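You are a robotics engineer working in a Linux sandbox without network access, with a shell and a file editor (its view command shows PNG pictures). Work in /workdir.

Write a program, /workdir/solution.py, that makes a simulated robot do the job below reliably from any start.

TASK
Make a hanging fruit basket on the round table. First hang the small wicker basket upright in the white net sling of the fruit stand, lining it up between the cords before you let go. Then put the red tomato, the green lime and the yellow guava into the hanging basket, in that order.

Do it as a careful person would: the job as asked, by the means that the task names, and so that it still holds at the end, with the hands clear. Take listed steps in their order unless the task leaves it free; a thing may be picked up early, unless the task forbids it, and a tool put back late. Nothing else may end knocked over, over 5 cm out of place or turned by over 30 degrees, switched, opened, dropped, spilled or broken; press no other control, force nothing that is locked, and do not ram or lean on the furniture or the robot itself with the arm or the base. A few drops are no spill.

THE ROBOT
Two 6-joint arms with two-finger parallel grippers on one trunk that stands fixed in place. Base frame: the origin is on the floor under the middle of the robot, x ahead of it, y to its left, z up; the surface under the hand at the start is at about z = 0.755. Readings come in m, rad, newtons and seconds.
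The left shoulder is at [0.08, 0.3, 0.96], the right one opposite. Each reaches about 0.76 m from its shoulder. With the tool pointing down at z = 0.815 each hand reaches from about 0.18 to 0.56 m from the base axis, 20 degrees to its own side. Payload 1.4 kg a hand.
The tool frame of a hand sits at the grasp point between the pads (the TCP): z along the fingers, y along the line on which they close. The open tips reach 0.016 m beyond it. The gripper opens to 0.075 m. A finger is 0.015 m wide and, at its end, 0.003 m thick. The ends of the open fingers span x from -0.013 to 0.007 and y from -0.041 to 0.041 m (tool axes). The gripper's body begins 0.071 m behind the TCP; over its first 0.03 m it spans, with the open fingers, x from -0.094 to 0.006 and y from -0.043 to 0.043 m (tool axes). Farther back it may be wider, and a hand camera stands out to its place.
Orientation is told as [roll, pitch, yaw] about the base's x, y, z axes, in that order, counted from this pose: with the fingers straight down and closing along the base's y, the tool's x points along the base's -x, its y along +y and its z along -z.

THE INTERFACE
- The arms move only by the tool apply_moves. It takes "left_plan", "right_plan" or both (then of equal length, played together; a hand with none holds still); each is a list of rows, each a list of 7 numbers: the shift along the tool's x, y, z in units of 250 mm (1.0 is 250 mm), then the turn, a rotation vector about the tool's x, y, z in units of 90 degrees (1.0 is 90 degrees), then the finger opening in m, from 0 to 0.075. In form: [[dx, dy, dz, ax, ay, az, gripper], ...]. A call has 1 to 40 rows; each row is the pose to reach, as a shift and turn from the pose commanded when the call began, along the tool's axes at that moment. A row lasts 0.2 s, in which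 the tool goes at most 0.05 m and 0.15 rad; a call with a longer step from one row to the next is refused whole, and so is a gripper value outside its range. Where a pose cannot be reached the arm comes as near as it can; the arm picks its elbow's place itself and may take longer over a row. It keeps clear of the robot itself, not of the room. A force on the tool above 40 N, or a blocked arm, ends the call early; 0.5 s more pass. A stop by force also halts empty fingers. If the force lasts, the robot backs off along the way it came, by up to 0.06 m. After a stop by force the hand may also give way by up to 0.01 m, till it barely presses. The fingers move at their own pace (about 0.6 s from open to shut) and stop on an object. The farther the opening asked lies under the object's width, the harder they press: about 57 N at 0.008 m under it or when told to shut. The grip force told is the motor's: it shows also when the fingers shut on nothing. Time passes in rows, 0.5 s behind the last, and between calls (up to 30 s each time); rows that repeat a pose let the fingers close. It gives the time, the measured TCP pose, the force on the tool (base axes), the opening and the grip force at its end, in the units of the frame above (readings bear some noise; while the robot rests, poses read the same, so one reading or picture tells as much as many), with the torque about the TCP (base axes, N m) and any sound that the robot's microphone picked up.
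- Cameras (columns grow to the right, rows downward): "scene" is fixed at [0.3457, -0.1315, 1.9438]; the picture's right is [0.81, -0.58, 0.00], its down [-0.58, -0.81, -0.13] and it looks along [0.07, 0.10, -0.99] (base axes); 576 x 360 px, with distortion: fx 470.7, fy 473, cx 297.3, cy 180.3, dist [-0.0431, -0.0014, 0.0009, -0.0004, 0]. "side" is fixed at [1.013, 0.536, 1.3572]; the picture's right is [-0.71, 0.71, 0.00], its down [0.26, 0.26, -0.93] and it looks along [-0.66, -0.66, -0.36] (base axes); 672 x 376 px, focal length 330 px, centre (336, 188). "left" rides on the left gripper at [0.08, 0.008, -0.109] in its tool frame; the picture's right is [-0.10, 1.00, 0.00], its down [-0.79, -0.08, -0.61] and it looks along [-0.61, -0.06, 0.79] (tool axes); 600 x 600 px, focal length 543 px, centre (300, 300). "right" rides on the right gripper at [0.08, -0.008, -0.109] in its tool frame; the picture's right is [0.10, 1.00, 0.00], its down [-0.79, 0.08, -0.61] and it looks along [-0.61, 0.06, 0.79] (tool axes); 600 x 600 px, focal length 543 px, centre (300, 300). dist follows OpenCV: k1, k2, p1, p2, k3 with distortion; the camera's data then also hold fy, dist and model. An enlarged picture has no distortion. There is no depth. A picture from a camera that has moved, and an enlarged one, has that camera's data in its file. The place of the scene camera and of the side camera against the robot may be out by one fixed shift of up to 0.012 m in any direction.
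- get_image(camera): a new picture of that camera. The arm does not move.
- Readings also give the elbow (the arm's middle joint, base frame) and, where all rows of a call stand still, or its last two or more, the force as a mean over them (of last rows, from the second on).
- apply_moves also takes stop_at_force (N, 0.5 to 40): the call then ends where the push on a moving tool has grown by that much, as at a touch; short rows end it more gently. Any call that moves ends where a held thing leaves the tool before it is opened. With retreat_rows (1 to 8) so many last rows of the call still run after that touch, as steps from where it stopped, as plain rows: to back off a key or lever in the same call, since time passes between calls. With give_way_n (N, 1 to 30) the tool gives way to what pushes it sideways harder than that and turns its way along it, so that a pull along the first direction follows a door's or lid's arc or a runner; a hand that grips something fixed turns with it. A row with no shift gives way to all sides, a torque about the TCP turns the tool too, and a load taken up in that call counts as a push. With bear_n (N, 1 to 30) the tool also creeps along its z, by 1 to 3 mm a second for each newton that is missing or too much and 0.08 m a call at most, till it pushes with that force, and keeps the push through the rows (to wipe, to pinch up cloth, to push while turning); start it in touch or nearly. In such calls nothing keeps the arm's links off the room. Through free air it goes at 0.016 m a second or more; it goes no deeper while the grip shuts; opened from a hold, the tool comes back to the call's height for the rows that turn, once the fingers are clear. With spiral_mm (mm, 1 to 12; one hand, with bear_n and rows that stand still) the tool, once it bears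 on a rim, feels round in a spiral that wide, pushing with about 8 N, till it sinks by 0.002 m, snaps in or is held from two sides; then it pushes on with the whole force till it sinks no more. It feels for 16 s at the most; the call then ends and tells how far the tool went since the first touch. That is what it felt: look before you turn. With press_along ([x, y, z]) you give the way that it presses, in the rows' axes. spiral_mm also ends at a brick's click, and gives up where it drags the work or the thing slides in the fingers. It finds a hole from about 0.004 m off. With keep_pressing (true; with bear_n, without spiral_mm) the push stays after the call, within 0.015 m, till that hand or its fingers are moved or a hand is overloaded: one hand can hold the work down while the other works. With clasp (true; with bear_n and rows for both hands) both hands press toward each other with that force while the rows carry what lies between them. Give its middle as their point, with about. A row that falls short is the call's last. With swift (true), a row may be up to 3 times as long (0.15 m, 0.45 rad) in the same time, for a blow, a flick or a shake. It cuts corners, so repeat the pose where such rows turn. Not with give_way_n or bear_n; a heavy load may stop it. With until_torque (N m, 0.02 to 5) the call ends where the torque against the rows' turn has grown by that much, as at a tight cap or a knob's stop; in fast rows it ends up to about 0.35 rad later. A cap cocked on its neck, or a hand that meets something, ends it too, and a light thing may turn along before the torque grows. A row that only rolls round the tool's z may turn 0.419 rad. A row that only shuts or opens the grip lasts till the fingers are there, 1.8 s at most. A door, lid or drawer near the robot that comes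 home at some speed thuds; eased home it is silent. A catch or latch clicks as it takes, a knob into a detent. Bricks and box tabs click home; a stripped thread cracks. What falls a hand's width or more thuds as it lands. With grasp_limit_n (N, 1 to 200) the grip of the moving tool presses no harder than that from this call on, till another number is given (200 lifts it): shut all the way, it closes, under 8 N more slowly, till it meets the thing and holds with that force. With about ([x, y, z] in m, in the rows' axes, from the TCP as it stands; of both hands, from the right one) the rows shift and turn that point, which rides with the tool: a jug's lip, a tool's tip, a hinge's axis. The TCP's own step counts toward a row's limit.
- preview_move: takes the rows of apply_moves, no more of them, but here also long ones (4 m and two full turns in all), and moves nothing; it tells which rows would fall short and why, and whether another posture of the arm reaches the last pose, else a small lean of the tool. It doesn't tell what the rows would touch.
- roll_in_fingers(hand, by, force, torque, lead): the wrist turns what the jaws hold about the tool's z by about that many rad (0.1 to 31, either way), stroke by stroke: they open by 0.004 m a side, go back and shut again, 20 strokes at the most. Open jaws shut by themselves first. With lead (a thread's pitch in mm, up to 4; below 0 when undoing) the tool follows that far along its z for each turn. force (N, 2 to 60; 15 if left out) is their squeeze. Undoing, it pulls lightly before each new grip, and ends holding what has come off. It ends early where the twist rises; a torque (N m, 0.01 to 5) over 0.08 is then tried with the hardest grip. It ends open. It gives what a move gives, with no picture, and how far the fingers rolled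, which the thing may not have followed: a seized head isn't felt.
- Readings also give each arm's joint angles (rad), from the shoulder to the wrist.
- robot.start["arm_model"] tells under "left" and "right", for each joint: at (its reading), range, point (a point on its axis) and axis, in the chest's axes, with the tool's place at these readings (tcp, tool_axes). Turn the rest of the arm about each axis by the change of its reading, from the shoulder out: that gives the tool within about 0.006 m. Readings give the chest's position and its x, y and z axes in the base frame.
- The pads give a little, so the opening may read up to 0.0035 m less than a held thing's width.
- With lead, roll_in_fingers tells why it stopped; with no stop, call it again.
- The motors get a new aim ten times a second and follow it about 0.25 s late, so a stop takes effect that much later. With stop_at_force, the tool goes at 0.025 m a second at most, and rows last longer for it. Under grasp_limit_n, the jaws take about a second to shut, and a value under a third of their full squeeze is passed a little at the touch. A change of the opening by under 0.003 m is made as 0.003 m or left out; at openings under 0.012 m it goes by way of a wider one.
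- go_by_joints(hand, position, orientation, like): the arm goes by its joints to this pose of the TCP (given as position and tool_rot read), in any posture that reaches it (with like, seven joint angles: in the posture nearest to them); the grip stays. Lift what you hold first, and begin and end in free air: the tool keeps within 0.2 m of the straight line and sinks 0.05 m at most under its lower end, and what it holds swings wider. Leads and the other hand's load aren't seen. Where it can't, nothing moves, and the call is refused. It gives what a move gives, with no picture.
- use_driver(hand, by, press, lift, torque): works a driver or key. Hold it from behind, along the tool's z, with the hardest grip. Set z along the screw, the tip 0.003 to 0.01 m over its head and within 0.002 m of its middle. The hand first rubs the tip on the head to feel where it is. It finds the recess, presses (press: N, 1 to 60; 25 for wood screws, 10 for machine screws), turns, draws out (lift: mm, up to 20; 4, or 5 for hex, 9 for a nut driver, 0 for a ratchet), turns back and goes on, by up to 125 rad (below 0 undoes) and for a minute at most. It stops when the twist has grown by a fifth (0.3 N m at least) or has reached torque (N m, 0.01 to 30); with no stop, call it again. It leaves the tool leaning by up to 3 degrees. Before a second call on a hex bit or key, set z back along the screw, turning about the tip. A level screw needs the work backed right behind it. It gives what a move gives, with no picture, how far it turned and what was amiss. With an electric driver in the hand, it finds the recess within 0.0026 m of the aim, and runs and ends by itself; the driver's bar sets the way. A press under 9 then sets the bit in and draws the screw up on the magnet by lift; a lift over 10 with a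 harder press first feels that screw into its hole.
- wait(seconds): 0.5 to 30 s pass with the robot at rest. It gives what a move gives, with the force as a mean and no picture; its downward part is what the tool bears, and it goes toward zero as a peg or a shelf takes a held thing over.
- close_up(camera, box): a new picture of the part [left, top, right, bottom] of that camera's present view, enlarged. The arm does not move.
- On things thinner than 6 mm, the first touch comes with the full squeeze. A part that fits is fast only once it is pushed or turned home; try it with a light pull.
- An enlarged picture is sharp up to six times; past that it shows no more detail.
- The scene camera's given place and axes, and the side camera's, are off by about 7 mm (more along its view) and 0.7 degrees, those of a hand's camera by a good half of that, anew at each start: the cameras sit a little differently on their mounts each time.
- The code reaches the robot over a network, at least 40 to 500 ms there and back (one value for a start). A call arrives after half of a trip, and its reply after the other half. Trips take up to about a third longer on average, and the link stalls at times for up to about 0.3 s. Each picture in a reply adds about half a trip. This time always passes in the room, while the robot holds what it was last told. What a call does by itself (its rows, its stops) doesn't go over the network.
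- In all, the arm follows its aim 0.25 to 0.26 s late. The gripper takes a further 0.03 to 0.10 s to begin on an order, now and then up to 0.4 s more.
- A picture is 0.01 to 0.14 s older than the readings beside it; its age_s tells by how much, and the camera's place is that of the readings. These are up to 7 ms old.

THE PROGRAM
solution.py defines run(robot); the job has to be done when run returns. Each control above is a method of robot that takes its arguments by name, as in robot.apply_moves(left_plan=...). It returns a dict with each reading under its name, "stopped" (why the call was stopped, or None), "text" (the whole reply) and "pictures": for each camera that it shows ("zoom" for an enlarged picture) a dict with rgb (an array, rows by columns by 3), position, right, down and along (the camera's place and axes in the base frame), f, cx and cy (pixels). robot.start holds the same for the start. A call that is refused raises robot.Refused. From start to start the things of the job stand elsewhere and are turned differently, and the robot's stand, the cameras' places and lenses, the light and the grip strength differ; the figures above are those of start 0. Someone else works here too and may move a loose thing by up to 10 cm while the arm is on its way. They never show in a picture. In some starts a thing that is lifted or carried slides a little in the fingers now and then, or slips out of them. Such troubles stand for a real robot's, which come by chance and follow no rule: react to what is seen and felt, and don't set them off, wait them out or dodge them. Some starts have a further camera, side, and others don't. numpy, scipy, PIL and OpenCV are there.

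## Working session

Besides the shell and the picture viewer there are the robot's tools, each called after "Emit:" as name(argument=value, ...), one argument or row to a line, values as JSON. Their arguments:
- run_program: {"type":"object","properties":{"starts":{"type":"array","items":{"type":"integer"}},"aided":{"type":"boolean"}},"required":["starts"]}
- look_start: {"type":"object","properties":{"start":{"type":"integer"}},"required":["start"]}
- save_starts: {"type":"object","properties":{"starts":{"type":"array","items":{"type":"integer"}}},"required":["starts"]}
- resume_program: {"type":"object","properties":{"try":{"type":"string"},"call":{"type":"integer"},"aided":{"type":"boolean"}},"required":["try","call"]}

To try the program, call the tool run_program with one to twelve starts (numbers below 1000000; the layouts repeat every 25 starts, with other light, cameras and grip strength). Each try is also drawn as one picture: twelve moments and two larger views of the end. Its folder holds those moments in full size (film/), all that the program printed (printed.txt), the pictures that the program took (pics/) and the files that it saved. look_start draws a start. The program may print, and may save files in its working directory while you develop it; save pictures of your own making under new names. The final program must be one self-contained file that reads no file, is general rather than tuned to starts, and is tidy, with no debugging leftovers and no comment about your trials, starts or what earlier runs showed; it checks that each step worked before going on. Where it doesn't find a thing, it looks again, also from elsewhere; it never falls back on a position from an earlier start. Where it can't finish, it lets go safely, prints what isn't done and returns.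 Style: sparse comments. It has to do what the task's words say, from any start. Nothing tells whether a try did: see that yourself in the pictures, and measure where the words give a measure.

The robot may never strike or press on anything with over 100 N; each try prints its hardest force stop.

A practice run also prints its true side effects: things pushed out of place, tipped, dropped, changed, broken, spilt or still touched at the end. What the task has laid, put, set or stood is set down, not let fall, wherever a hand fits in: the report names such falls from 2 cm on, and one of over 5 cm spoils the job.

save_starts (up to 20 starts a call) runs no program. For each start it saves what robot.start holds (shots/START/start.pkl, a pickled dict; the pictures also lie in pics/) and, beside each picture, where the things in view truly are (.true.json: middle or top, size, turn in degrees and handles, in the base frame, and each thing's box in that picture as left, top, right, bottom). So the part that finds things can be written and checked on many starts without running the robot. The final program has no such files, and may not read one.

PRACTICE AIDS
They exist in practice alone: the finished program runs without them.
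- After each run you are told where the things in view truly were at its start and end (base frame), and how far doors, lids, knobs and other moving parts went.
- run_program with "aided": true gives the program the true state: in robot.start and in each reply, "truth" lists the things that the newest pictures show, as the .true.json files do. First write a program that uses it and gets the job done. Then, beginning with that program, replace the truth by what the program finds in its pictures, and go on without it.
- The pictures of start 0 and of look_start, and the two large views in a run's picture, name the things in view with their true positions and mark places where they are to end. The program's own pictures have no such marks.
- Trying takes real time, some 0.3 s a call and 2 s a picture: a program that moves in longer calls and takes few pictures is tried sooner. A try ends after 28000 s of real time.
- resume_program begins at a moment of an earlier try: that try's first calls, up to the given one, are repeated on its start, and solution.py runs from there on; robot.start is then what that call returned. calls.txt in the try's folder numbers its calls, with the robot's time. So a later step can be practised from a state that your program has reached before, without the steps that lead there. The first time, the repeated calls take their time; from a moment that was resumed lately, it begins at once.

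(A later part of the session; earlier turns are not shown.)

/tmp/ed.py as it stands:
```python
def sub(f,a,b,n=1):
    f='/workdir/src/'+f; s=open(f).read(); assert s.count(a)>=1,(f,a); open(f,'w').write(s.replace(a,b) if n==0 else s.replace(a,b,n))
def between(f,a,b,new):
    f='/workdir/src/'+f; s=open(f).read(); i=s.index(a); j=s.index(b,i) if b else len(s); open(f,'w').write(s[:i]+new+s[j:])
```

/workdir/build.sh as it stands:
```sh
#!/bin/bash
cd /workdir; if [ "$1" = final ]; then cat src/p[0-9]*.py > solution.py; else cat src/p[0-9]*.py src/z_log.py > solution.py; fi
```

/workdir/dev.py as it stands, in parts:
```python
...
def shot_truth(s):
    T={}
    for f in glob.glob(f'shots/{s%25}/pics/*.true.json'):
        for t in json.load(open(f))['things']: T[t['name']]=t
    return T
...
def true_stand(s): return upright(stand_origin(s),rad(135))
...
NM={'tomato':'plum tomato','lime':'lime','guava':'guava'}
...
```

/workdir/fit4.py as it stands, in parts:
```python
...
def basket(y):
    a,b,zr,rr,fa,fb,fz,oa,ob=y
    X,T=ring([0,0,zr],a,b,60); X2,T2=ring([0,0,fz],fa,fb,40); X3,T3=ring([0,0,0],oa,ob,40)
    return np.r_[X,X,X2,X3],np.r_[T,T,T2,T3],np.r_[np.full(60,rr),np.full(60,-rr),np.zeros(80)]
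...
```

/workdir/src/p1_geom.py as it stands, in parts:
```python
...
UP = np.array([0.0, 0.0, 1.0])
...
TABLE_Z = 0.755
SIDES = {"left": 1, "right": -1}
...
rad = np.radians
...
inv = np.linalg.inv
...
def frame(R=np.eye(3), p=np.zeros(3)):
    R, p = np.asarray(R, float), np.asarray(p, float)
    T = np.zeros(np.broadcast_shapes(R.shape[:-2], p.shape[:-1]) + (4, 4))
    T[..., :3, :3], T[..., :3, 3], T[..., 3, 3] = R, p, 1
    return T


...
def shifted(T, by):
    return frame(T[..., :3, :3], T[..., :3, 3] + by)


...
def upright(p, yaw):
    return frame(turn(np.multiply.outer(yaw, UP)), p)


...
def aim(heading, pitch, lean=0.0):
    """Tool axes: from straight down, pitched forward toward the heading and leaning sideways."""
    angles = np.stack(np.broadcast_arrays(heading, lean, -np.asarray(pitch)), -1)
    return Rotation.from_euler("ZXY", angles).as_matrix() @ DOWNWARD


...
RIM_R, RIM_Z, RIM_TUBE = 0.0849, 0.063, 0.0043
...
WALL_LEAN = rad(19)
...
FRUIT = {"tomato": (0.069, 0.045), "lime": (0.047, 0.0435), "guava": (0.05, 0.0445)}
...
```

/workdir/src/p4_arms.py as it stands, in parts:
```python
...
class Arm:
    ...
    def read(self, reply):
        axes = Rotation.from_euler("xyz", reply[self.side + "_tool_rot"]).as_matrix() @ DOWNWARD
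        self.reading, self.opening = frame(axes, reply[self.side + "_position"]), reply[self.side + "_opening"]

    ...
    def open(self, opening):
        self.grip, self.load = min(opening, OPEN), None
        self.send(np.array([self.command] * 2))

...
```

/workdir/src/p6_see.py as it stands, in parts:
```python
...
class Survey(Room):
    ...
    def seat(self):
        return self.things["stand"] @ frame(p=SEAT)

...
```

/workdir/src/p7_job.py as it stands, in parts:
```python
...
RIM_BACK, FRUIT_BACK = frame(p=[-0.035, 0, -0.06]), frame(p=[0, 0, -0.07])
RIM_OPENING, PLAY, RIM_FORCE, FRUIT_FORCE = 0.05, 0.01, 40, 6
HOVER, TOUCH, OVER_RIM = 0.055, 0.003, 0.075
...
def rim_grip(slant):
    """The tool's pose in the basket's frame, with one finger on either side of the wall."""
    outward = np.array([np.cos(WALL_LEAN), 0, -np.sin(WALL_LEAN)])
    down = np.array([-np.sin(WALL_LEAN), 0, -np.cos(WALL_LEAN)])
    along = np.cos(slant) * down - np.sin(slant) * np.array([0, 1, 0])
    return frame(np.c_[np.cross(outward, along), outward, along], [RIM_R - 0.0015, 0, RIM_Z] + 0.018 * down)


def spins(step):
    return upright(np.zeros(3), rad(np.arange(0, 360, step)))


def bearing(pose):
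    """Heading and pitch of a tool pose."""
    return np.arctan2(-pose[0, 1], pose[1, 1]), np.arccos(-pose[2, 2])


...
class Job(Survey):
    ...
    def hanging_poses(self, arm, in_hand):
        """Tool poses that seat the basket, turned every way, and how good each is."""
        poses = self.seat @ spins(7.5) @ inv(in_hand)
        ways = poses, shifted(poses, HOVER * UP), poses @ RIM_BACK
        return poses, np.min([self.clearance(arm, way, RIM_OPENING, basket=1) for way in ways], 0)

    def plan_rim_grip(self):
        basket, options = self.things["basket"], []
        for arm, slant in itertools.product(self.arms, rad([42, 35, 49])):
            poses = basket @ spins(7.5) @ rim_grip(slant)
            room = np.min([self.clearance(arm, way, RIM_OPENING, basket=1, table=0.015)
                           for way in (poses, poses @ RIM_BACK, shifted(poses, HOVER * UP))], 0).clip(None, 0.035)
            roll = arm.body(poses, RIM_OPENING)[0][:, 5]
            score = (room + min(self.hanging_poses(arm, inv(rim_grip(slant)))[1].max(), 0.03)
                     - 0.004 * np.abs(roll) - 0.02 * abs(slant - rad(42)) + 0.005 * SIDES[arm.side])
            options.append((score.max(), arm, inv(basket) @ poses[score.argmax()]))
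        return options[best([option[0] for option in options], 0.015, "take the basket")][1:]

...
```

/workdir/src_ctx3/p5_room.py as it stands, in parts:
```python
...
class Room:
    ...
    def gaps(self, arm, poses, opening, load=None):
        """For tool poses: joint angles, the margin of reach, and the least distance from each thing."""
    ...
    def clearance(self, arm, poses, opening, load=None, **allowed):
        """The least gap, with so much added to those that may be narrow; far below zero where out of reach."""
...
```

```bash
cd /workdir && cat > /tmp/t7.py <<'E'
exec(open('dev.py').read())
class R: pass
for s in (11,4,20,22):
    R.start=pickle.load(open(f'shots/{s}/start.pkl','rb')); T=shot_truth(s)
    j=Job(R); j.things['stand']=true_stand(s)
    j.things['basket']=basket=upright([*T['bread basket']['centre'][:2],TABLE_Z],0.)
    for n in FRUIT: j.things[n]=upright(T[NM[n]]['centre'],rad(T[NM[n]]['yaw']))
    home=lambda a: frame(aim(0.0, rad(35)), [0.36, 0.37 * SIDES[a.side], 1.02])
    for a in j.arms: a.reading=home(a)
    print(s,basket[:2,3],j.seat[:2,3])
    for arm, slant in itertools.product(j.arms, rad([42, 35, 49,56,63])):
        poses = basket @ spins(7.5) @ rim_grip(slant)
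        room = np.min([j.clearance(arm, way, RIM_OPENING, basket=1, table=0.015) for way in (poses, poses @ RIM_BACK, shifted(poses, HOVER * UP))], 0)
        k=room.argmax()
        print(' ',arm.side,round(np.degrees(slant)),'take %.0f'%(room.max()*1e3),'hang %.0f'%(j.hanging_poses(arm,inv(rim_grip(slant)))[1].max()*1e3),{a:round(v[0]*1e3) for a,v in j.gaps(arm,poses[k:k+1],RIM_OPENING)[2].items() if v[0]<.05})
E
python -c "import sys; sys.path.insert(0,'.'); exec(open('/tmp/t7.py').read())"; grep -E "close|RELEASE" runs/016_start11/log.txt | head -3; cat /tmp/t2.out
```

```text
11 [0.624 0.167] [ 0.5786 -0.0836]
  left 42 take 36 hang -1000 {'basket': 16, 'table': 21}
  left 35 take 36 hang -1000 {'basket': 16, 'table': 21}
  left 49 take 37 hang -1000 {'basket': 14, 'table': 22}
  left 56 take 38 hang 23 {'basket': 11, 'table': 23}
  left 63 take 20 hang 46 {'basket': 7, 'table': 5}
  right 42 take -1000 hang 39 {'stand': -5, 'basket': 16, 'table': 21}
  right 35 take -1000 hang 24 {'stand': -14, 'basket': 16, 'table': 21}
  right 49 take -1000 hang 42 {'stand': 5, 'basket': 14, 'table': 22}
  right 56 take 20 hang 46 {'stand': 41, 'basket': 11, 'lime': 20, 'table': 23}
  right 63 take 16 hang 46 {'stand': 41, 'basket': 7, 'lime': 22, 'table': 5}
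4 [0.566 0.127] [ 0.5426 -0.1186]
  left 42 take 36 hang -1000 {'basket': 16, 'table': 21}
  left 35 take 36 hang -1000 {'basket': 16, 'table': 21}
  left 49 take 37 hang -1000 {'basket': 14, 'table': 22}
  left 56 take 38 hang 28 {'basket': 11, 'table': 23}
  left 63 take 20 hang 51 {'basket': 7, 'table': 5}
  right 42 take 32 hang 45 {'basket': 16, 'lime': 32, 'table': 21}
  right 35 take 36 hang 45 {'basket': 16, 'lime': 42, 'table': 21}
  right 49 take 29 hang 45 {'basket': 14, 'lime': 29, 'table': 22}
  right 56 take 35 hang 46 {'basket': 11, 'lime': 35, 'table': 23}
  right 63 take 20 hang 50 {'basket': 7, 'table': 5}
20 [0.555 0.155] [ 0.5426 -0.1186]
  left 42 take 36 hang -1000 {'basket': 16, 'table': 21}
  left 35 take 36 hang -1000 {'basket': 16, 'table': 21}
  left 49 take 37 hang -1000 {'basket': 14, 'table': 22}
  left 56 take 38 hang 28 {'basket': 11, 'table': 23}
  left 63 take 20 hang 51 {'basket': 7, 'table': 5}
  right 42 take 35 hang 45 {'basket': 16, 'lime': 35, 'table': 21}
  right 35 take 36 hang 45 {'basket': 16, 'lime': 40, 'table': 21}
  right 49 take 37 hang 45 {'basket': 14, 'lime': 38, 'table': 22}
  right 56 take 38 hang 46 {'basket': 11, 'lime': 42, 'table': 23}
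  right 63 take 20 hang 50 {'basket': 7, 'table': 5}
22 [0.6   0.258] [ 0.5786 -0.0126]
  left 42 take 36 hang -1000 {'basket': 16, 'table': 21}
  left 35 take 36 hang -1000 {'basket': 16, 'table': 21}
  left 49 take 37 hang 32 {'basket': 14, 'table': 22}
  left 56 take 38 hang 52 {'basket': 11, 'table': 23}
  left 63 take 20 hang 56 {'basket': 7, 'table': 5}
  right 42 take -1000 hang 20 {'stand': 5, 'basket': 16, 'table': 21}
  right 35 take -1000 hang -1000 {'stand': 0, 'basket': 16, 'table': 21}
  right 49 take -1000 hang 38 {'stand': 11, 'basket': 14, 'table': 22}
  right 56 take -1000 hang 44 {'stand': 20, 'basket': 11, 'table': 23}
  right 63 take -1000 hang 46 {'stand': 30, 'basket': 7, 'table': 5}
[14 25s] close right opening 0.0102 tcp [ 314.4 -160.6   53.5] head 90 pitch 52
[74 95s] RELEASE basket [111.6  -0.4 261.6] tilt 0.8 | true [111.5   0.  263. ] tilt 0 yaw 42.0
[92 125s] close right opening 0.0442 tcp [261.6 140.   17.5] head -30 pitch 20
```

```bash
cd /workdir && python - <<'E'
exec(open('/tmp/ed.py').read())
sub('p7_job.py','rad([42, 35, 49])','rad([42, 35, 49, 56])')
sub('p7_job.py','min(self.hanging_poses(arm, inv(rim_grip(slant)))[1].max(), 0.03)','self.hanging_poses(arm, inv(rim_grip(slant)))[1].max().clip(-0.01, 0.03)')
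sub('p7_job.py','for option in options], 0.015, "take the basket")','for option in options], 0.005, "take the basket")')
E
./build.sh; python -c "import sys; sys.path.insert(0,'.'); exec(open('/tmp/t6.py').read())" | cut -c1-40 | awk 'NR==5||NR==12||NR==21||NR==23'; python fruitset.py look_inside,spot_fruit '016*' 0.85
```

```text
4 basket left hang 28 take 38 | tomato r
11 basket left hang 23 take 38 | tomato 
20 basket left hang 28 take 38 | tomato 
22 basket left hang 32 take 37 | tomato 
tomato 31 q min/5%/med [0.83 0.86 1.  ] err [ 1.8  0.7 -0.5] [6.1 4.9 2.6] false 4 [0.6  0.69 0.84 1.  ]
lime 29 q min/5%/med [0.98 1.   1.  ] err [ 1.3 -1.5 -0.1] [4.1 3.4 1.1] false 1 [0.]
guava 31 q min/5%/med [0.78 0.87 1.  ] err [-0.7 -2.4  0. ] [3.3 4.3 2.6] false 0 []
6 shown
```

View /tmp/m.png

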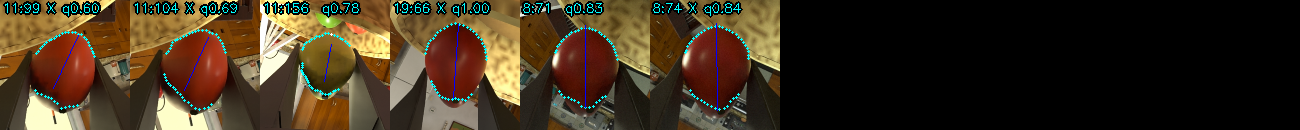

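Emit:
run_program(
  starts=[19,11,10,5],
  aided=true,
)

```text
start 19: the program ran to its end; ended at 204 s after 139 calls; force stops 0; side effects: none; picture: runs/018_start19/film.png
truly, at the start (base frame, m): bread basket middle [0.553, 0.297, 0.789], turned 126.0 degrees; macrame banana stand middle [0.578, -0.013, 0.939], turned 135.0 degrees; plum tomato middle [0.326, 0.005, 0.778], turned 171.0 degrees; lime middle [0.45, 0.175, 0.777], turned 80.0 degrees; guava middle [0.382, 0.13, 0.777], turned -123.0 degrees; straw mat middle [0.646, -0.022, 0.757], turned 135.0 degrees
truly, at the end (base frame, m): bread basket middle [0.54, 0.025, 1.019], turned 112.0 degrees; macrame banana stand middle [0.578, -0.013, 0.939], turned 135.0 degrees; plum tomato middle [0.57, 0.035, 1.013], turned -92.0 degrees; lime middle [0.543, -0.013, 1.011], turned 42.0 degrees; guava middle [0.506, 0.04, 1.016], turned -77.0 degrees
truly, parts that move: fan pull chain slides from 0 (shut) to 18 (open) mm: -0 at the start, -0 to -0 on the way, -0 at the end
The basket hangs in the sling with all three fruit in it.

start 11: the program ran to its end; ended at 72 s after 55 calls; force stops 0; side effects: bread basket is still touched; picture: runs/018_start11/film.png
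truly, at the start (base frame, m): bread basket middle [0.624, 0.167, 0.789], turned 44.0 degrees; macrame banana stand middle [0.614, -0.119, 0.939], turned 135.0 degrees; plum tomato middle [0.373, -0.081, 0.778], turned -36.0 degrees; lime middle [0.474, 0.046, 0.777], turned -141.0 degrees; guava middle [0.352, 0.013, 0.777], turned 142.0 degrees; straw mat middle [0.681, -0.128, 0.757], turned 135.0 degrees
truly, at the end (base frame, m): bread basket middle [0.492, 0.022, 0.834], turned 42.0 degrees; macrame banana stand middle [0.614, -0.119, 0.939], turned 135.0 degrees; plum tomato middle [0.373, -0.081, 0.778], turned -36.0 degrees; lime middle [0.476, 0.042, 0.776], turned -144.0 degrees; guava middle [0.352, 0.013, 0.777], turned 142.0 degrees; straw mat middle [0.681, -0.128, 0.757], turned 135.0 degrees; shopping note middle [0.802, 0.066, 0.755], its own corners [[0.866, 0.075, 0.755], [0.767, 0.121, 0.755], [0.737, 0.058, 0.755], [0.837, 0.011, 0.756]], 100% lying open
Setback: no room to hang the basket.
Setback: no room to hang the basket.
Setback: no room to hang the basket.
Setback: no room to hang the basket.
Setback: no room to hang the basket.
Setback: no room to hang the basket.
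Setback: no room to hang the basket.
Not done: basket, tomato, lime, guava.

start 10: the program ran to its end; ended at 188 s after 137 calls; force stops 0; side effects: none; picture: runs/018_start10/film.png
truly, at the start (base frame, m): bread basket middle [0.528, 0.259, 0.789], turned 123.0 degrees; macrame banana stand middle [0.543, -0.048, 0.939], turned 135.0 degrees; plum tomato middle [0.226, -0.006, 0.778], turned -65.0 degrees; lime middle [0.407, 0.143, 0.777], turned -58.0 degrees; guava middle [0.301, 0.107, 0.777], turned 132.0 degrees; straw mat middle [0.61, -0.058, 0.757], turned 135.0 degrees; shopping note middle [0.731, 0.137, 0.755], its own corners [[0.796, 0.145, 0.755], [0.696, 0.192, 0.755], [0.666, 0.128, 0.755], [0.766, 0.082, 0.756]], 100% lying open
truly, at the end (base frame, m): bread basket middle [0.506, -0.011, 1.021], turned 125.0 degrees; macrame banana stand middle [0.543, -0.048, 0.939], turned 135.0 degrees; plum tomato middle [0.535, 0.001, 1.018], turned -126.0 degrees; lime middle [0.501, -0.046, 1.014], turned -57.0 degrees; guava middle [0.483, 0.002, 1.017], turned -9.0 degrees
truly, parts that move: fan pull chain slides from 0 (shut) to 18 (open) mm: -0 at the start, -0 to -0 on the way, -0 at the end
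The basket hangs in the sling with all three fruit in it.

start 5: the program ran to its end; ended at 241 s after 140 calls; force stops 0; side effects: none; picture: runs/018_start5/film.png
truly, at the start (base frame, m): bread basket middle [0.457, 0.209, 0.789], turned 133.0 degrees; macrame banana stand middle [0.543, -0.119, 0.939], turned 135.0 degrees; plum tomato middle [0.268, -0.066, 0.778], turned -56.0 degrees; lime middle [0.372, 0.079, 0.777], turned -30.0 degrees; guava middle [0.421, 0.032, 0.777], turned 40.0 degrees; straw mat middle [0.61, -0.128, 0.757], turned 135.0 degrees; shopping note middle [0.731, 0.066, 0.755], its own corners [[0.796, 0.075, 0.755], [0.696, 0.121, 0.755], [0.666, 0.058, 0.755], [0.766, 0.011, 0.756]], 100% lying open
truly, at the end (base frame, m): bread basket middle [0.506, -0.082, 1.021], turned 149.0 degrees; macrame banana stand middle [0.543, -0.119, 0.939], turned 135.0 degrees; plum tomato middle [0.539, -0.094, 1.019], turned 134.0 degrees; lime middle [0.524, -0.045, 1.016], turned 78.0 degrees; guava middle [0.482, -0.077, 1.016], turned 34.0 degrees; straw mat middle [0.61, -0.128, 0.757], turned 135.0 degrees
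truly, parts that move: fan pull chain slides from 0 (shut) to 18 (open) mm: -0 at the start, -0 to -0 on the way, -0 at the end
The basket hangs in the sling with all three fruit in it.
```

```bash
cd /workdir; cat runs/018_start11/log.txt | cut -c1-200 | head -60; for s in 19 10 5; do echo == $s; grep -E "bias|RELEASE|close|SETBACK|STOP|end" runs/018_start$s/log.txt | cut -c1-170; done
```

```text
[1 0s]  fit stand 1 q 0.38 d [-1.3 -2.5  5.5] [-0.1 -0.2  2.4] scene
[1 0s]  fit stand 1 q 0.38 d [1.  4.  6.2] [ 0.1  0.  -3.6] scene
[2 0s]  fruit scene q 1.00 tomato [255.2 143.5  19.2] yaw -33 | true [259.3 143.5  19. ] tilt 0 yaw -36.0
[2 0s]  fruit scene q 1.00 lime [275.7 -16.2  18.1] yaw -117 | true [277.7 -17.7  18. ] tilt 0 yaw -141.0
[2 0s]  fruit scene q 1.00 guava [337.8  93.9  19.2] yaw 148 | true [340.6  91.9  18. ] tilt 0 yaw 142.0
[3 0s]  fit stand 1 q 0.39 d [ 0.8 11.6  9.7] [-0.   0.3  0.1] side
[4 0s]  fit baske 1 q 0.38 d [6.9 0.5 0.8] [-0.  -0.1 -0. ] scene
[6 8s]  fit stand 1 q 0.36 d [ -6.4 -11.5   7.9] [-2.3  0.8  0.8] left
[6 8s]  bias left by [ 6.7 11.7 -7.3] [-0.1  0.3  0.1  0.3  1.   2.2] [ 4.5  4.7 -0.4]
[8 11s]  fit stand 1 q 0.35 d [-6.5 -3.9 -1.5] [-1.4 -1.4  1.1] right
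[8 11s]  bias right by [6.6 3.7 1.4] [-0.3  0.1 -0.1  0.5  0.6  1.7] [9.3 2.9 2.1]
[10 15s]  fit baske 1 q 0.33 d [-5.5  9.  -4.4] [0.5 0.8 0.4] left
[12 18s]  fit baske 1 q 0.28 d [ 0.3  0.9 -1.1] [-0.1 -0.3 -0. ] left
[16 25s] close left opening 0.0064 tcp [ 284.5 -285.2   39. ] head -29 pitch 58
[19 27s]  fit stand 2 q 0.39 d [-0.1  0.1  0. ] [-0.  -0.   0.2] side
[19 27s] SETBACK no room to hang the basket
[21 27s]  fit stand 2 q 0.39 d [-0.1 -0.   0. ] [-0.  -0.   0.1] side
[21 27s] SETBACK no room to hang the basket
[23 27s]  fit stand 2 q 0.39 d [-0.1  0.   0. ] [-0. -0.  0.] side
[23 27s] SETBACK no room to hang the basket
[26 41s] SETBACK the left arm was stopped: it fell short
[28 41s]  fit stand 2 q 0.39 d [-0.  0. -0.] [-0. -0.  0.] side
[28 41s] SETBACK no room to hang the basket
[31 43s]  fit stand 2 q 0.39 d [-0.  0.  0.] [-0. -0.  0.] side
[31 43s] SETBACK no room to hang the basket
[33 43s]  fit stand 2 q 0.39 d [-0.  0.  0.] [-0. -0.  0.] side
[33 43s] SETBACK no room to hang the basket
[38 52s] SETBACK the left arm was stopped: it fell short
[40 52s]  fit stand 2 q 0.39 d [-0.  0.  0.] [-0. -0.  0.] side
[40 52s] SETBACK no room to hang the basket
[46 61s] SETBACK the left arm was stopped: it fell short
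[49 64s] STOP stopped in row 2 (left hand): the arm was blocked; the commanded pose is now the measured one | t: 64.5 left_position: [0.5327, 0.0806, 0.8527] left_tool_rot: [-0.724, -0.981, 0.063] lef
[49 64s] SETBACK the left arm was stopped: stopped in row 2 (left hand): the arm was blocked; the commanded pose is now the measured one
[55 72s] SETBACK the left arm was stopped: it fell short
[55 72s] end tomato [256.1 142.   18.5] yaw -33 | true [259.3 143.5  19. ] tilt 0 yaw -36.0
[55 72s] end lime [275.4 -17.8  17.8] yaw -117 | true [273.4 -16.3  17. ] tilt 0 yaw -144.0
[55 72s] end guava [338.3  91.9  18.2] yaw 148 | true [340.6  91.9  18. ] tilt 0 yaw 142.0
== 19
[6 8s]  bias left by [ -5.1 -12.5  -2.4] [-0.6  0.1 -0.2  1.  -0.7  1. ] [ 6.5 -5.4  3.9]
[8 12s]  bias right by [-22.4 -20.6 -50.1] [ 0.2  1.5  0.9  3.6 -1.3 -1.5] [-1.6 -5.8 -2.3]
[18 27s] close left opening 0.0084 tcp [ 351.8 -247.8   49.9] head 0 pitch 46
[24 38s]  bias right by [ 0.1 -2.3 -0.9] [-0.   1.4  0.9  3.9 -1.4 -1.9] [-1.1 -5.2 -2.1]
[46 58s] RELEASE basket [113.4  -0.1 266.7] tilt 0.6 | true [113.6  -0.7 265. ] tilt 1 yaw 112.0
[50 67s]  bias right by [0.1 0.7 0.8] [ 0.1  1.4  0.9  3.9 -1.5 -2.2] [-1.2 -5.  -1.9]
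[57 75s]  bias right by [8.9 1.9 7.3] [ 0.   0.3  0.9  4.6 -1.5 -2.3] [ 5.6 -2.5 -4.1]
[59 77s]  bias right by [-0.4  0.5  4.4] [ 0.2  0.1  1.   4.7 -1.6 -2.2] [ 6.2 -2.6 -3.3]
[64 86s] close right opening 0.0443 tcp [253.9 170.7  19.2] head -7 pitch 20
[67 96s]  bias right by [ 4.3 -5.9 -6.3] [-0.6  0.4  1.   5.  -1.7 -2.6] [ 5.9 -1.2 -4.2]
[74 105s] RELEASE tomato [103.2 -24.8 270.1] yaw -94 | true [101.6 -24.  268. ] tilt 40 yaw -110.0
[78 111s]  bias right by [-4.1  8.6  2.2] [-0.9  0.4  1.1  5.  -0.6 -3.3] [ 4.6  3.1 -3.4]
[85 120s]  bias right by [ 6.6 -4.7 -4.3] [-1.6  0.5  1.   5.2 -0.4 -3.7] [ 3.9  5.  -3.8]
[87 122s]  bias right by [ 0.9 -3.9 -1.4] [-1.7  0.6  1.1  5.3 -0.4 -3.8] [ 3.7  4.8 -3.7]
[91 129s] close right opening 0.0405 tcp [288.4 -35.1  21.1] head 53 pitch 37
[94 139s]  bias right by [-0.2 10.1  1. ] [-1.3  0.8  1.2  4.6  0.2 -3.7] [ 5.1  7.3 -3.5]
[102 149s] RELEASE lime [ 97.3  20.6 290. ] yaw -154 | true [ 95.9  22.6 284. ] tilt 21 yaw 56.0
[106 155s]  bias right by [-1.3 -4.7 -2.1] [-1.4  0.8  1.   5.1 -0.2 -3.8] [ 4.2  6.9 -3.3]
[113 164s]  bias right by [ 2.6 -8.9  4.9] [-1.6  0.3  1.4  5.3 -0.4 -3.8] [ 5.9  6.8 -2.3]
[116 166s]  bias right by [ 2.4 -2.4  2.4] [-1.7  0.2  1.5  5.4 -0.4 -3.9] [ 6.4  6.7 -1.9]
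[120 174s] close right opening 0.0432 tcp [306.   40.7  18.1] head 60 pitch 20
[123 183s]  bias right by [-5.3  3.5 -0.8] [-1.4  0.   1.5  5.7 -0.1 -3.8] [ 5.5  7.  -2. ]
[130 192s] RELEASE guava [117.4  11.7 289. ] yaw 101 | true [117.9  10.6 286. ] tilt 37 yaw -157.0
[134 198s]  bias right by [ 2.7 -0.3  1.5] [-1.3  0.1  1.6  5.3 -0.4 -3.8] [ 5.5  7.2 -1.6]
[139 204s] end basket [115.4   0.4 262. ] tilt 5.0 | true [115.7  -0.  260. ] tilt 5 yaw 112.0
[139 204s] end tomato [ 99.1 -29.5 254.7] yaw -96 | true [101.6 -28.3 254. ] tilt 41 yaw -92.0
[139 204s] end lime [ 84.8  23.8 252.7] yaw -144 | true [ 86.7  24.7 252. ] tilt 46 yaw 42.0
[139 204s] end guava [146.1  12.7 259.8] yaw 129 | true [150.4  13.4 257. ] tilt 76 yaw -77.0
== 10
[6 6s]  bias left by [ -9.6  21.8 -17.2] [ 0.4  0.2  0.4  1.2  0.6 -0.3] [-6.1  9.6 -2.6]
[8 10s]  bias right by [-6.3 15.   7.7] [ 0.4 -0.4 -0.2 -0.2  0.1 -0.2] [-5.7 10.3  1. ]
[16 22s] close left opening 0.0099 tcp [ 339.9 -264.6   41.5] head 0 pitch 45
[22 32s]  bias right by [-0.9  1.1  0.9] [ 0.4 -0.4 -0.2 -0.2  0.2 -0. ] [-6.  10.7  1.4]
[44 49s] RELEASE basket [112.5   1.1 268.1] tilt 0.7 | true [113.6   0.7 266. ] tilt 1 yaw 126.0
[48 57s]  bias right by [ 0.4 -0.1 -0.4] [ 0.4 -0.4 -0.2 -0.1  0.1  0.1] [-5.8 11.2  1.7]
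[55 63s]  bias right by [-4.6 -0.5 -6.3] [ 0.9  0.4 -0.5 -0.7 -0.2  0.4] [-9.8  8.4  2. ]
[57 65s]  bias right by [-0.1 -0.6 -1.9] [ 0.9  0.5 -0.5 -0.8 -0.3  0.4] [-10.1   8.2   1.6]
[61 71s] close right opening 0.0448 tcp [309.7 196.2  20. ] head 120 pitch 38
[64 82s]  bias right by [-6.5 -2.6  2.7] [ 1.1  0.1 -0.7 -0.  -0.4  0.5] [-12.8   5.7   1.8]
[72 92s] RELEASE tomato [109.3 -28.1 269.5] yaw -111 | true [110.8 -30.4 267. ] tilt 33 yaw -123.0
[76 99s]  bias right by [4.2 0.4 6.2] [ 0.8  0.3 -0.9 -0.8 -0.1  0.6] [-14.8   5.6   3.9]
[83 107s]  bias right by [-0.1 -4.2 -8.1] [ 0.4  1.  -0.9 -0.9  0.   0.3] [-18.1   6.    4.2]
[85 108s]  bias right by [ 0.2 -0.  -2.8] [ 0.3  1.1 -1.  -0.9  0.1  0.2] [-18.5   6.2   3.8]
[90 116s] close right opening 0.0426 tcp [292.4 -31.3  16.5] head 52 pitch 30
[93 126s]  bias right by [-3.7 -2.5  3.4] [ 0.3  0.9 -1.2 -0.6  0.   0.2] [-21.3   4.5   4.9]
[100 135s] RELEASE lime [ 89.1  12.7 294.8] yaw -55 | true [ 93.8   9.2 292. ] tilt 23 yaw -66.0
[104 141s]  bias right by [-3.4  4.   0.8] [ 0.3  0.8 -1.2 -0.3  0.4  0. ] [-21.9   6.4   5.4]
[111 148s]  bias right by [12.7  1.7 -6. ] [-0.3  1.1 -1.6 -0.3  0.4 -0.3] [-21.5   7.9   3.7]
[114 151s]  bias right by [ 0.2 -0.9 -3. ] [-0.4  1.3 -1.6 -0.3  0.3 -0.3] [-21.9   7.9   3.2]
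[118 157s] close right opening 0.0433 tcp [343.7  70.8  22. ] head 135 pitch 20
[121 168s]  bias right by [-4.4  6.7 -1.9] [ 0.2  1.3 -1.5 -0.2  0.7 -0.2] [-22.    8.9   2.6]
[128 177s] RELEASE guava [134.2  -1.3 289. ] yaw -138 | true [139.1   0.7 290. ] tilt 32 yaw -4.0
[132 183s]  bias right by [ 3.3 -1.7  1.5] [ 0.1  1.4 -1.5 -0.5  0.5  0. ] [-22.    9.1   3.7]
[137 188s] end basket [117.1   1.8 263. ] tilt 1.7 | true [114.3   0.  262. ] tilt 0 yaw 125.0
[137 188s] end tomato [101.  -28.8 256.8] yaw -122 | true [102.3 -29.  259. ] tilt 12 yaw -126.0
[137 188s] end lime [ 92.3  28.1 256.5] yaw 134 | true [ 93.1  28.3 255. ] tilt 79 yaw -57.0
[137 188s] end guava [137.8   5.4 258.7] yaw 10 | true [139.8   7.1 258. ] tilt 42 yaw -9.0
== 5
[6 8s]  bias left by [ -5.7   3.9 -27.6] [-1.3  1.1  0.4  1.6  1.3  5.4] [ 6.1 -2.3 -0.6]
[8 12s]  bias right by [ -0.3  -8.6 -13.2] [ 0.3  0.4  0.3  0.1 -1.6 -1.4] [-0.6 -0.1 -2. ]
[15 26s] close left opening 0.0071 tcp [ 394.1 -243.5   37.1] head -15 pitch 52
[22 38s]  bias right by [ 0.6 -0.5  0. ] [ 0.3  0.3  0.2  0.  -1.8 -1.6] [-0.5  0.1 -1.9]
[44 61s] RELEASE basket [113.8   1.6 268.1] tilt 1.4 | true [114.3   1.4 267. ] tilt 1 yaw 149.0
[48 72s]  bias right by [ 0.2 -0.1  0.1] [ 0.3  0.3  0.2  0.  -1.9 -1.6] [-0.5  0.2 -1.8]
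[55 82s]  bias right by [ 9.3 -7.9  8.2] [-0.1 -1.3  0.6  1.4 -1.8 -1.9] [ 9.5 -0.9 -3.6]
[58 85s]  bias right by [0.2 0.5 2.9] [-0.  -1.5  0.6  1.4 -1.7 -1.9] [ 9.9 -0.9 -3. ]
[62 94s] close right opening 0.044 tcp [292.4 157.5  18.9] head 127 pitch 20
[65 107s]  bias right by [-5.2 10.4 -3.9] [ 0.9 -1.1  0.5  1.1 -1.4 -1.4] [ 7.5 -1.3 -3.9]
[74 122s] RELEASE tomato [ 84.1 -11.4 272.2] yaw 120 | true [ 84.6  -9.9 273. ] tilt 32 yaw 127.0
[78 129s]  bias right by [ 3.  -7.6 -3.2] [ 0.9 -0.7  0.5  0.5 -2.2 -1.3] [ 5.6 -2.5 -3.7]
[85 140s]  bias right by [ 0.4 -3.6 -1.2] [ 0.7 -0.6  0.5  0.6 -2.2 -1.4] [ 5.5 -2.4 -3.5]
[88 143s]  bias right by [ 0.4 -0.4 -0.7] [ 0.7 -0.6  0.5  0.6 -2.2 -1.5] [ 5.5 -2.4 -3.6]
[92 151s] close right opening 0.0428 tcp [326.3 -18.2  18.3] head -30 pitch 20
[95 162s]  bias right by [-0.4 -6.3  2.6] [ 0.2 -0.7  0.4  0.8 -2.2 -1.4] [ 3.7 -4.4 -2.7]
[103 175s] RELEASE lime [134.3 -26.5 279.5] yaw 93 | true [132. -29. 275.] tilt 30 yaw 93.0
[107 182s]  bias right by [-1.7  4.7  1.1] [ 0.3 -0.7  0.4  0.9 -1.8 -1.7] [ 3.8 -2.9 -2.3]
[114 192s]  bias right by [-6.5 -4.3  3.4] [ 0.4 -0.9  1.   0.6 -1.9 -1.6] [ 2.8 -3.5  0.1]
[116 194s]  bias right by [-1.  -0.6  1.6] [ 0.4 -1.   1.1  0.5 -1.9 -1.6] [ 2.6 -3.7  0.6]
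[120 203s] close right opening 0.0399 tcp [254.3 -24.5  19.9] head 23 pitch 37
[123 215s]  bias right by [ 1.8  2.1 -2. ] [ 0.4 -0.8  1.2  0.2 -1.8 -1.6] [ 3.5 -2.7  0.4]
[131 227s] RELEASE guava [129.5  11.2 276.1] yaw 62 | true [133.4  17.7 280. ] tilt 8 yaw 34.0
[135 234s]  bias right by [ 0.6 -0.8 -0. ] [ 0.5 -0.7  1.2  0.1 -1.9 -1.8] [ 3.7 -3.3  0.7]
[140 241s] end basket [112.8   0.7 264.3] tilt 1.9 | true [114.3   0.  262. ] tilt 2 yaw 149.0
[140 241s] end tomato [ 80.8 -16.8 259.2] yaw 135 | true [ 82.5 -14.8 260. ] tilt 20 yaw 134.0
[140 241s] end lime [127.2 -39.7 256.6] yaw 116 | true [127.8 -38.9 257. ] tilt 28 yaw 78.0
[140 241s] end guava [136.   10.1 256.2] yaw 21 | true [134.8  13.4 257. ] tilt 2 yaw 34.0
```

View /workdir/runs/018_start11/film.png

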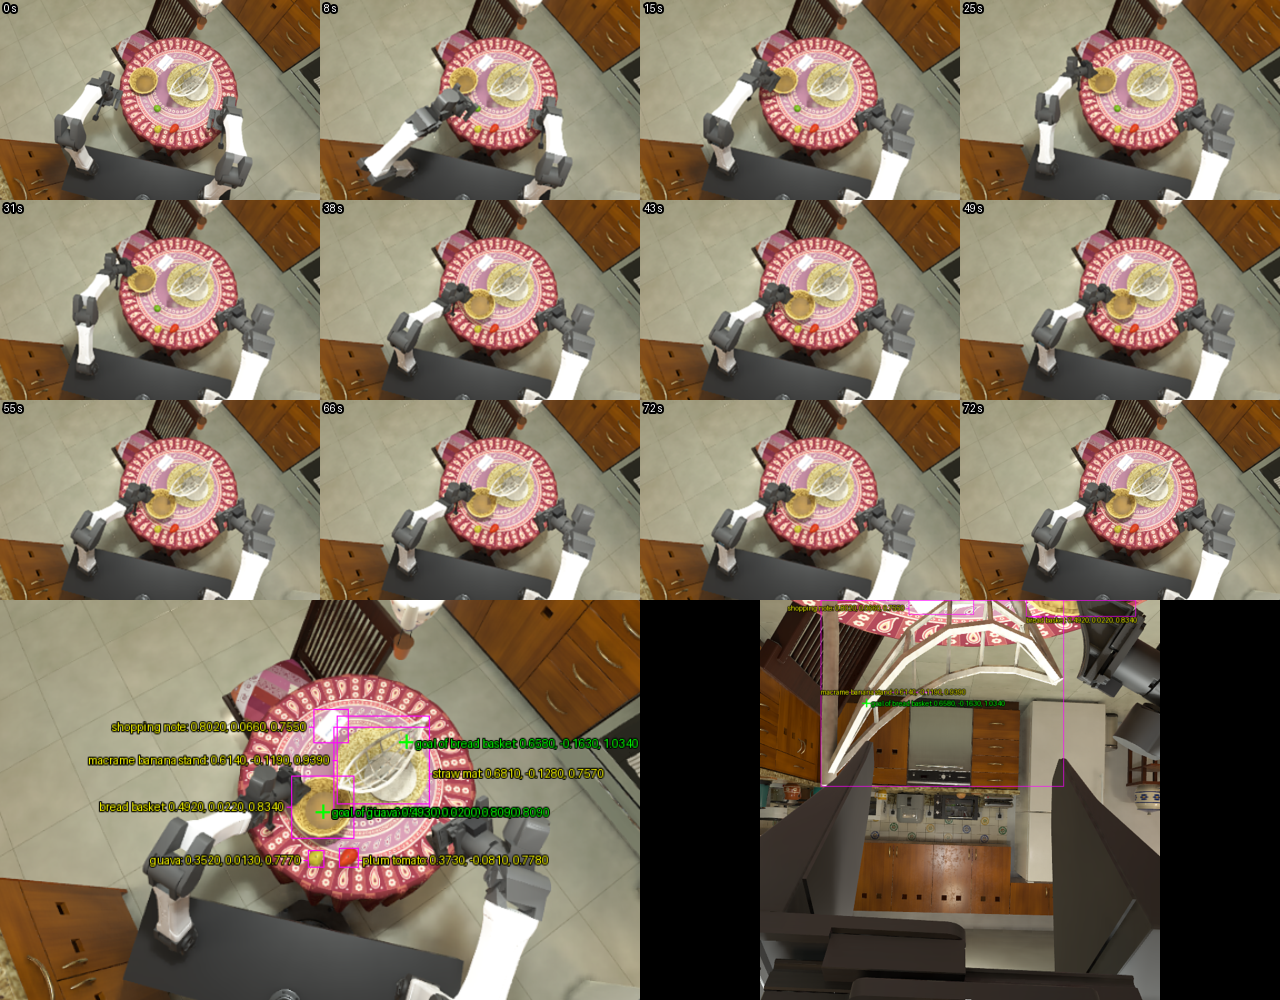

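```bash
cd /workdir && cat > /tmp/t7.py <<'E'
exec(open('dev.py').read())
class R: pass
def rim_grip2(slant,hand):
    outward = np.array([np.cos(WALL_LEAN), 0, -np.sin(WALL_LEAN)])
    down = np.array([-np.sin(WALL_LEAN), 0, -np.cos(WALL_LEAN)])
    along = np.cos(slant) * down - hand*np.sin(slant) * np.array([0, 1, 0])
    return frame(np.c_[np.cross(hand*outward, along), hand*outward, along], [RIM_R - 0.0015, 0, RIM_Z] + 0.018 * down)
for s in (11,4,22):
    R.start=pickle.load(open(f'shots/{s}/start.pkl','rb')); T=shot_truth(s)
    j=Job(R); j.things['stand']=true_stand(s)
    j.things['basket']=basket=upright([*T['bread basket']['centre'][:2],TABLE_Z],0.)
    for n in FRUIT: j.things[n]=upright(T[NM[n]]['centre'],rad(T[NM[n]]['yaw']))
    home=lambda a: frame(aim(0.0, rad(35)), [0.36, 0.37 * SIDES[a.side], 1.02])
    for a in j.arms: a.reading=home(a)
    print(s,basket[:2,3],j.seat[:2,3])
    for arm, hand, slant in itertools.product(j.arms, (1,-1), rad([42, 49,55,60])):
        g=rim_grip2(slant,hand)
        poses = basket @ spins(7.5) @ g
        room = np.min([j.clearance(arm, way, RIM_OPENING, basket=1, table=0.015) for way in (poses, poses @ RIM_BACK, shifted(poses, HOVER * UP))], 0)
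        k=room.argmax(); hp,hr=j.hanging_poses(arm,inv(g)); h=hr.argmax()
        print(' ',arm.side,hand,round(np.degrees(slant)),'take %.0f'%(room.max()*1e3),np.degrees(bearing(poses[k])).round(),'hang %.0f'%(hr.max()*1e3),np.degrees(bearing(hp[h])).round(),{a:round(v[0]*1e3) for a,v in j.gaps(arm,poses[k:k+1],RIM_OPENING)[2].items() if v[0]<.05})
E
python -c "import sys; sys.path.insert(0,'.'); exec(open('/tmp/t7.py').read())"
```

```text
11 [0.624 0.167] [ 0.5786 -0.0836]
  left 1 42 take 36 [-15.  45.] hang -1000 [45. 45.] {'basket': 16, 'table': 21}
  left 1 49 take 37 [-30.  52.] hang -1000 [45. 52.] {'basket': 14, 'table': 22}
  left 1 55 take 38 [-30.  57.] hang 20 [ 7. 57.] {'basket': 11, 'table': 23}
  left 1 60 take 27 [-37.  62.] hang 36 [-0. 62.] {'basket': 9, 'table': 12}
  left -1 42 take 36 [-98.  45.] hang -1000 [-135.   45.] {'basket': 16, 'table': 21}
  left -1 49 take 37 [-98.  52.] hang -1000 [-135.   52.] {'basket': 14, 'table': 22}
  left -1 55 take 38 [-90.  57.] hang 20 [-75.  57.] {'basket': 11, 'table': 23}
  left -1 60 take 27 [-83.  62.] hang 36 [-75.  62.] {'basket': 9, 'table': 12}
  right 1 42 take -1000 [-90.  45.] hang 39 [82. 45.] {'stand': -5, 'basket': 16, 'table': 21}
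  right 1 49 take -1000 [-90.  52.] hang 42 [90. 52.] {'stand': 5, 'basket': 14, 'table': 22}
  right 1 55 take 20 [83. 57.] hang 46 [90. 57.] {'stand': 41, 'basket': 11, 'lime': 20, 'table': 23}
  right 1 60 take 20 [83. 62.] hang 46 [90. 62.] {'stand': 41, 'basket': 9, 'lime': 20, 'table': 12}
  right -1 42 take -1000 [90. 45.] hang 41 [-30.  45.] {'stand': -10, 'basket': 16, 'table': 21}
  right -1 49 take -1000 [90. 52.] hang 45 [-38.  52.] {'stand': -21, 'basket': 14, 'table': 22}
  right -1 55 take 24 [-8. 57.] hang 49 [-45.  57.] {'stand': 30, 'basket': 11, 'lime': 28, 'table': 23}
  right -1 60 take 27 [-15.  62.] hang 49 [-45.  62.] {'basket': 9, 'lime': 41, 'table': 12}
4 [0.566 0.127] [ 0.5426 -0.1186]
  left 1 42 take 36 [-37.  45.] hang -1000 [45. 45.] {'basket': 16, 'table': 21}
  left 1 49 take 37 [-45.  52.] hang -1000 [45. 52.] {'basket': 14, 'table': 22}
  left 1 55 take 38 [-45.  57.] hang 25 [-0. 57.] {'basket': 11, 'table': 23}
  left 1 60 take 27 [-37.  62.] hang 41 [-0. 62.] {'basket': 9, 'table': 12}
  left -1 42 take 36 [-105.   45.] hang -1000 [-135.   45.] {'basket': 16, 'table': 21}
  left -1 49 take 37 [-98.  52.] hang -1000 [-135.   52.] {'basket': 14, 'table': 22}
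  left -1 55 take 38 [-98.  57.] hang 25 [-83.  57.] {'basket': 11, 'table': 23}
  left -1 60 take 27 [-98.  62.] hang 41 [-75.  62.] {'basket': 9, 'table': 12}
  right 1 42 take 32 [90. 45.] hang 45 [90. 45.] {'basket': 16, 'lime': 32, 'table': 21}
  right 1 49 take 29 [52. 52.] hang 45 [90. 52.] {'basket': 14, 'lime': 29, 'table': 22}
  right 1 55 take 37 [45. 57.] hang 46 [90. 57.] {'basket': 11, 'lime': 37, 'table': 23}
  right 1 60 take 27 [38. 62.] hang 51 [ 7. 62.] {'basket': 9, 'lime': 50, 'table': 12}
  right -1 42 take 20 [-22.  45.] hang 49 [-45.  45.] {'stand': 42, 'basket': 16, 'lime': 22, 'table': 21}
  right -1 49 take 19 [-15.  52.] hang 49 [-45.  52.] {'stand': 43, 'basket': 14, 'lime': 27, 'table': 22}
  right -1 55 take 21 [-15.  57.] hang 49 [-45.  57.] {'basket': 11, 'lime': 21, 'table': 23}
  right -1 60 take 23 [-8. 62.] hang 49 [-45.  62.] {'basket': 9, 'lime': 24, 'table': 12}
22 [0.6   0.258] [ 0.5786 -0.0126]
  left 1 42 take 36 [-15.  45.] hang -1000 [45. 45.] {'basket': 16, 'table': 21}
  left 1 49 take 37 [-30.  52.] hang 32 [15. 52.] {'basket': 14, 'table': 22}
  left 1 55 take 38 [-30.  57.] hang 51 [ 7. 57.] {'basket': 11, 'table': 23}
  left 1 60 take 27 [-37.  62.] hang 54 [-8. 62.] {'basket': 9, 'table': 12}
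  left -1 42 take 36 [-90.  45.] hang -1000 [-135.   45.] {'basket': 16, 'table': 21}
  left -1 49 take 37 [-83.  52.] hang 32 [-75.  52.] {'basket': 14, 'table': 22}
  left -1 55 take 38 [-83.  57.] hang 51 [-68.  57.] {'basket': 11, 'table': 23}
  left -1 60 take 27 [-83.  62.] hang 55 [-75.  62.] {'basket': 9, 'table': 12}
  right 1 42 take -1000 [-90.  45.] hang 20 [75. 45.] {'stand': 5, 'basket': 16, 'table': 21}
  right 1 49 take -1000 [-90.  52.] hang 38 [82. 52.] {'stand': 11, 'basket': 14, 'table': 22}
  right 1 55 take -1000 [-90.  57.] hang 42 [90. 57.] {'stand': 18, 'basket': 11, 'table': 23}
  right 1 60 take -1000 [-90.  62.] hang 46 [90. 62.] {'stand': 25, 'basket': 9, 'table': 12}
  right -1 42 take -1000 [90. 45.] hang 20 [-23.  45.] {'stand': -14, 'basket': 16, 'table': 21}
  right -1 49 take -1000 [90. 52.] hang 34 [-23.  52.] {'stand': -34, 'basket': 14, 'table': 22}
  right -1 55 take -1000 [90. 57.] hang 41 [-30.  57.] {'stand': -53, 'basket': 11, 'table': 23}
  right -1 60 take -1000 [90. 62.] hang 42 [-30.  62.] {'stand': -54, 'basket': 9, 'table': 12}
```

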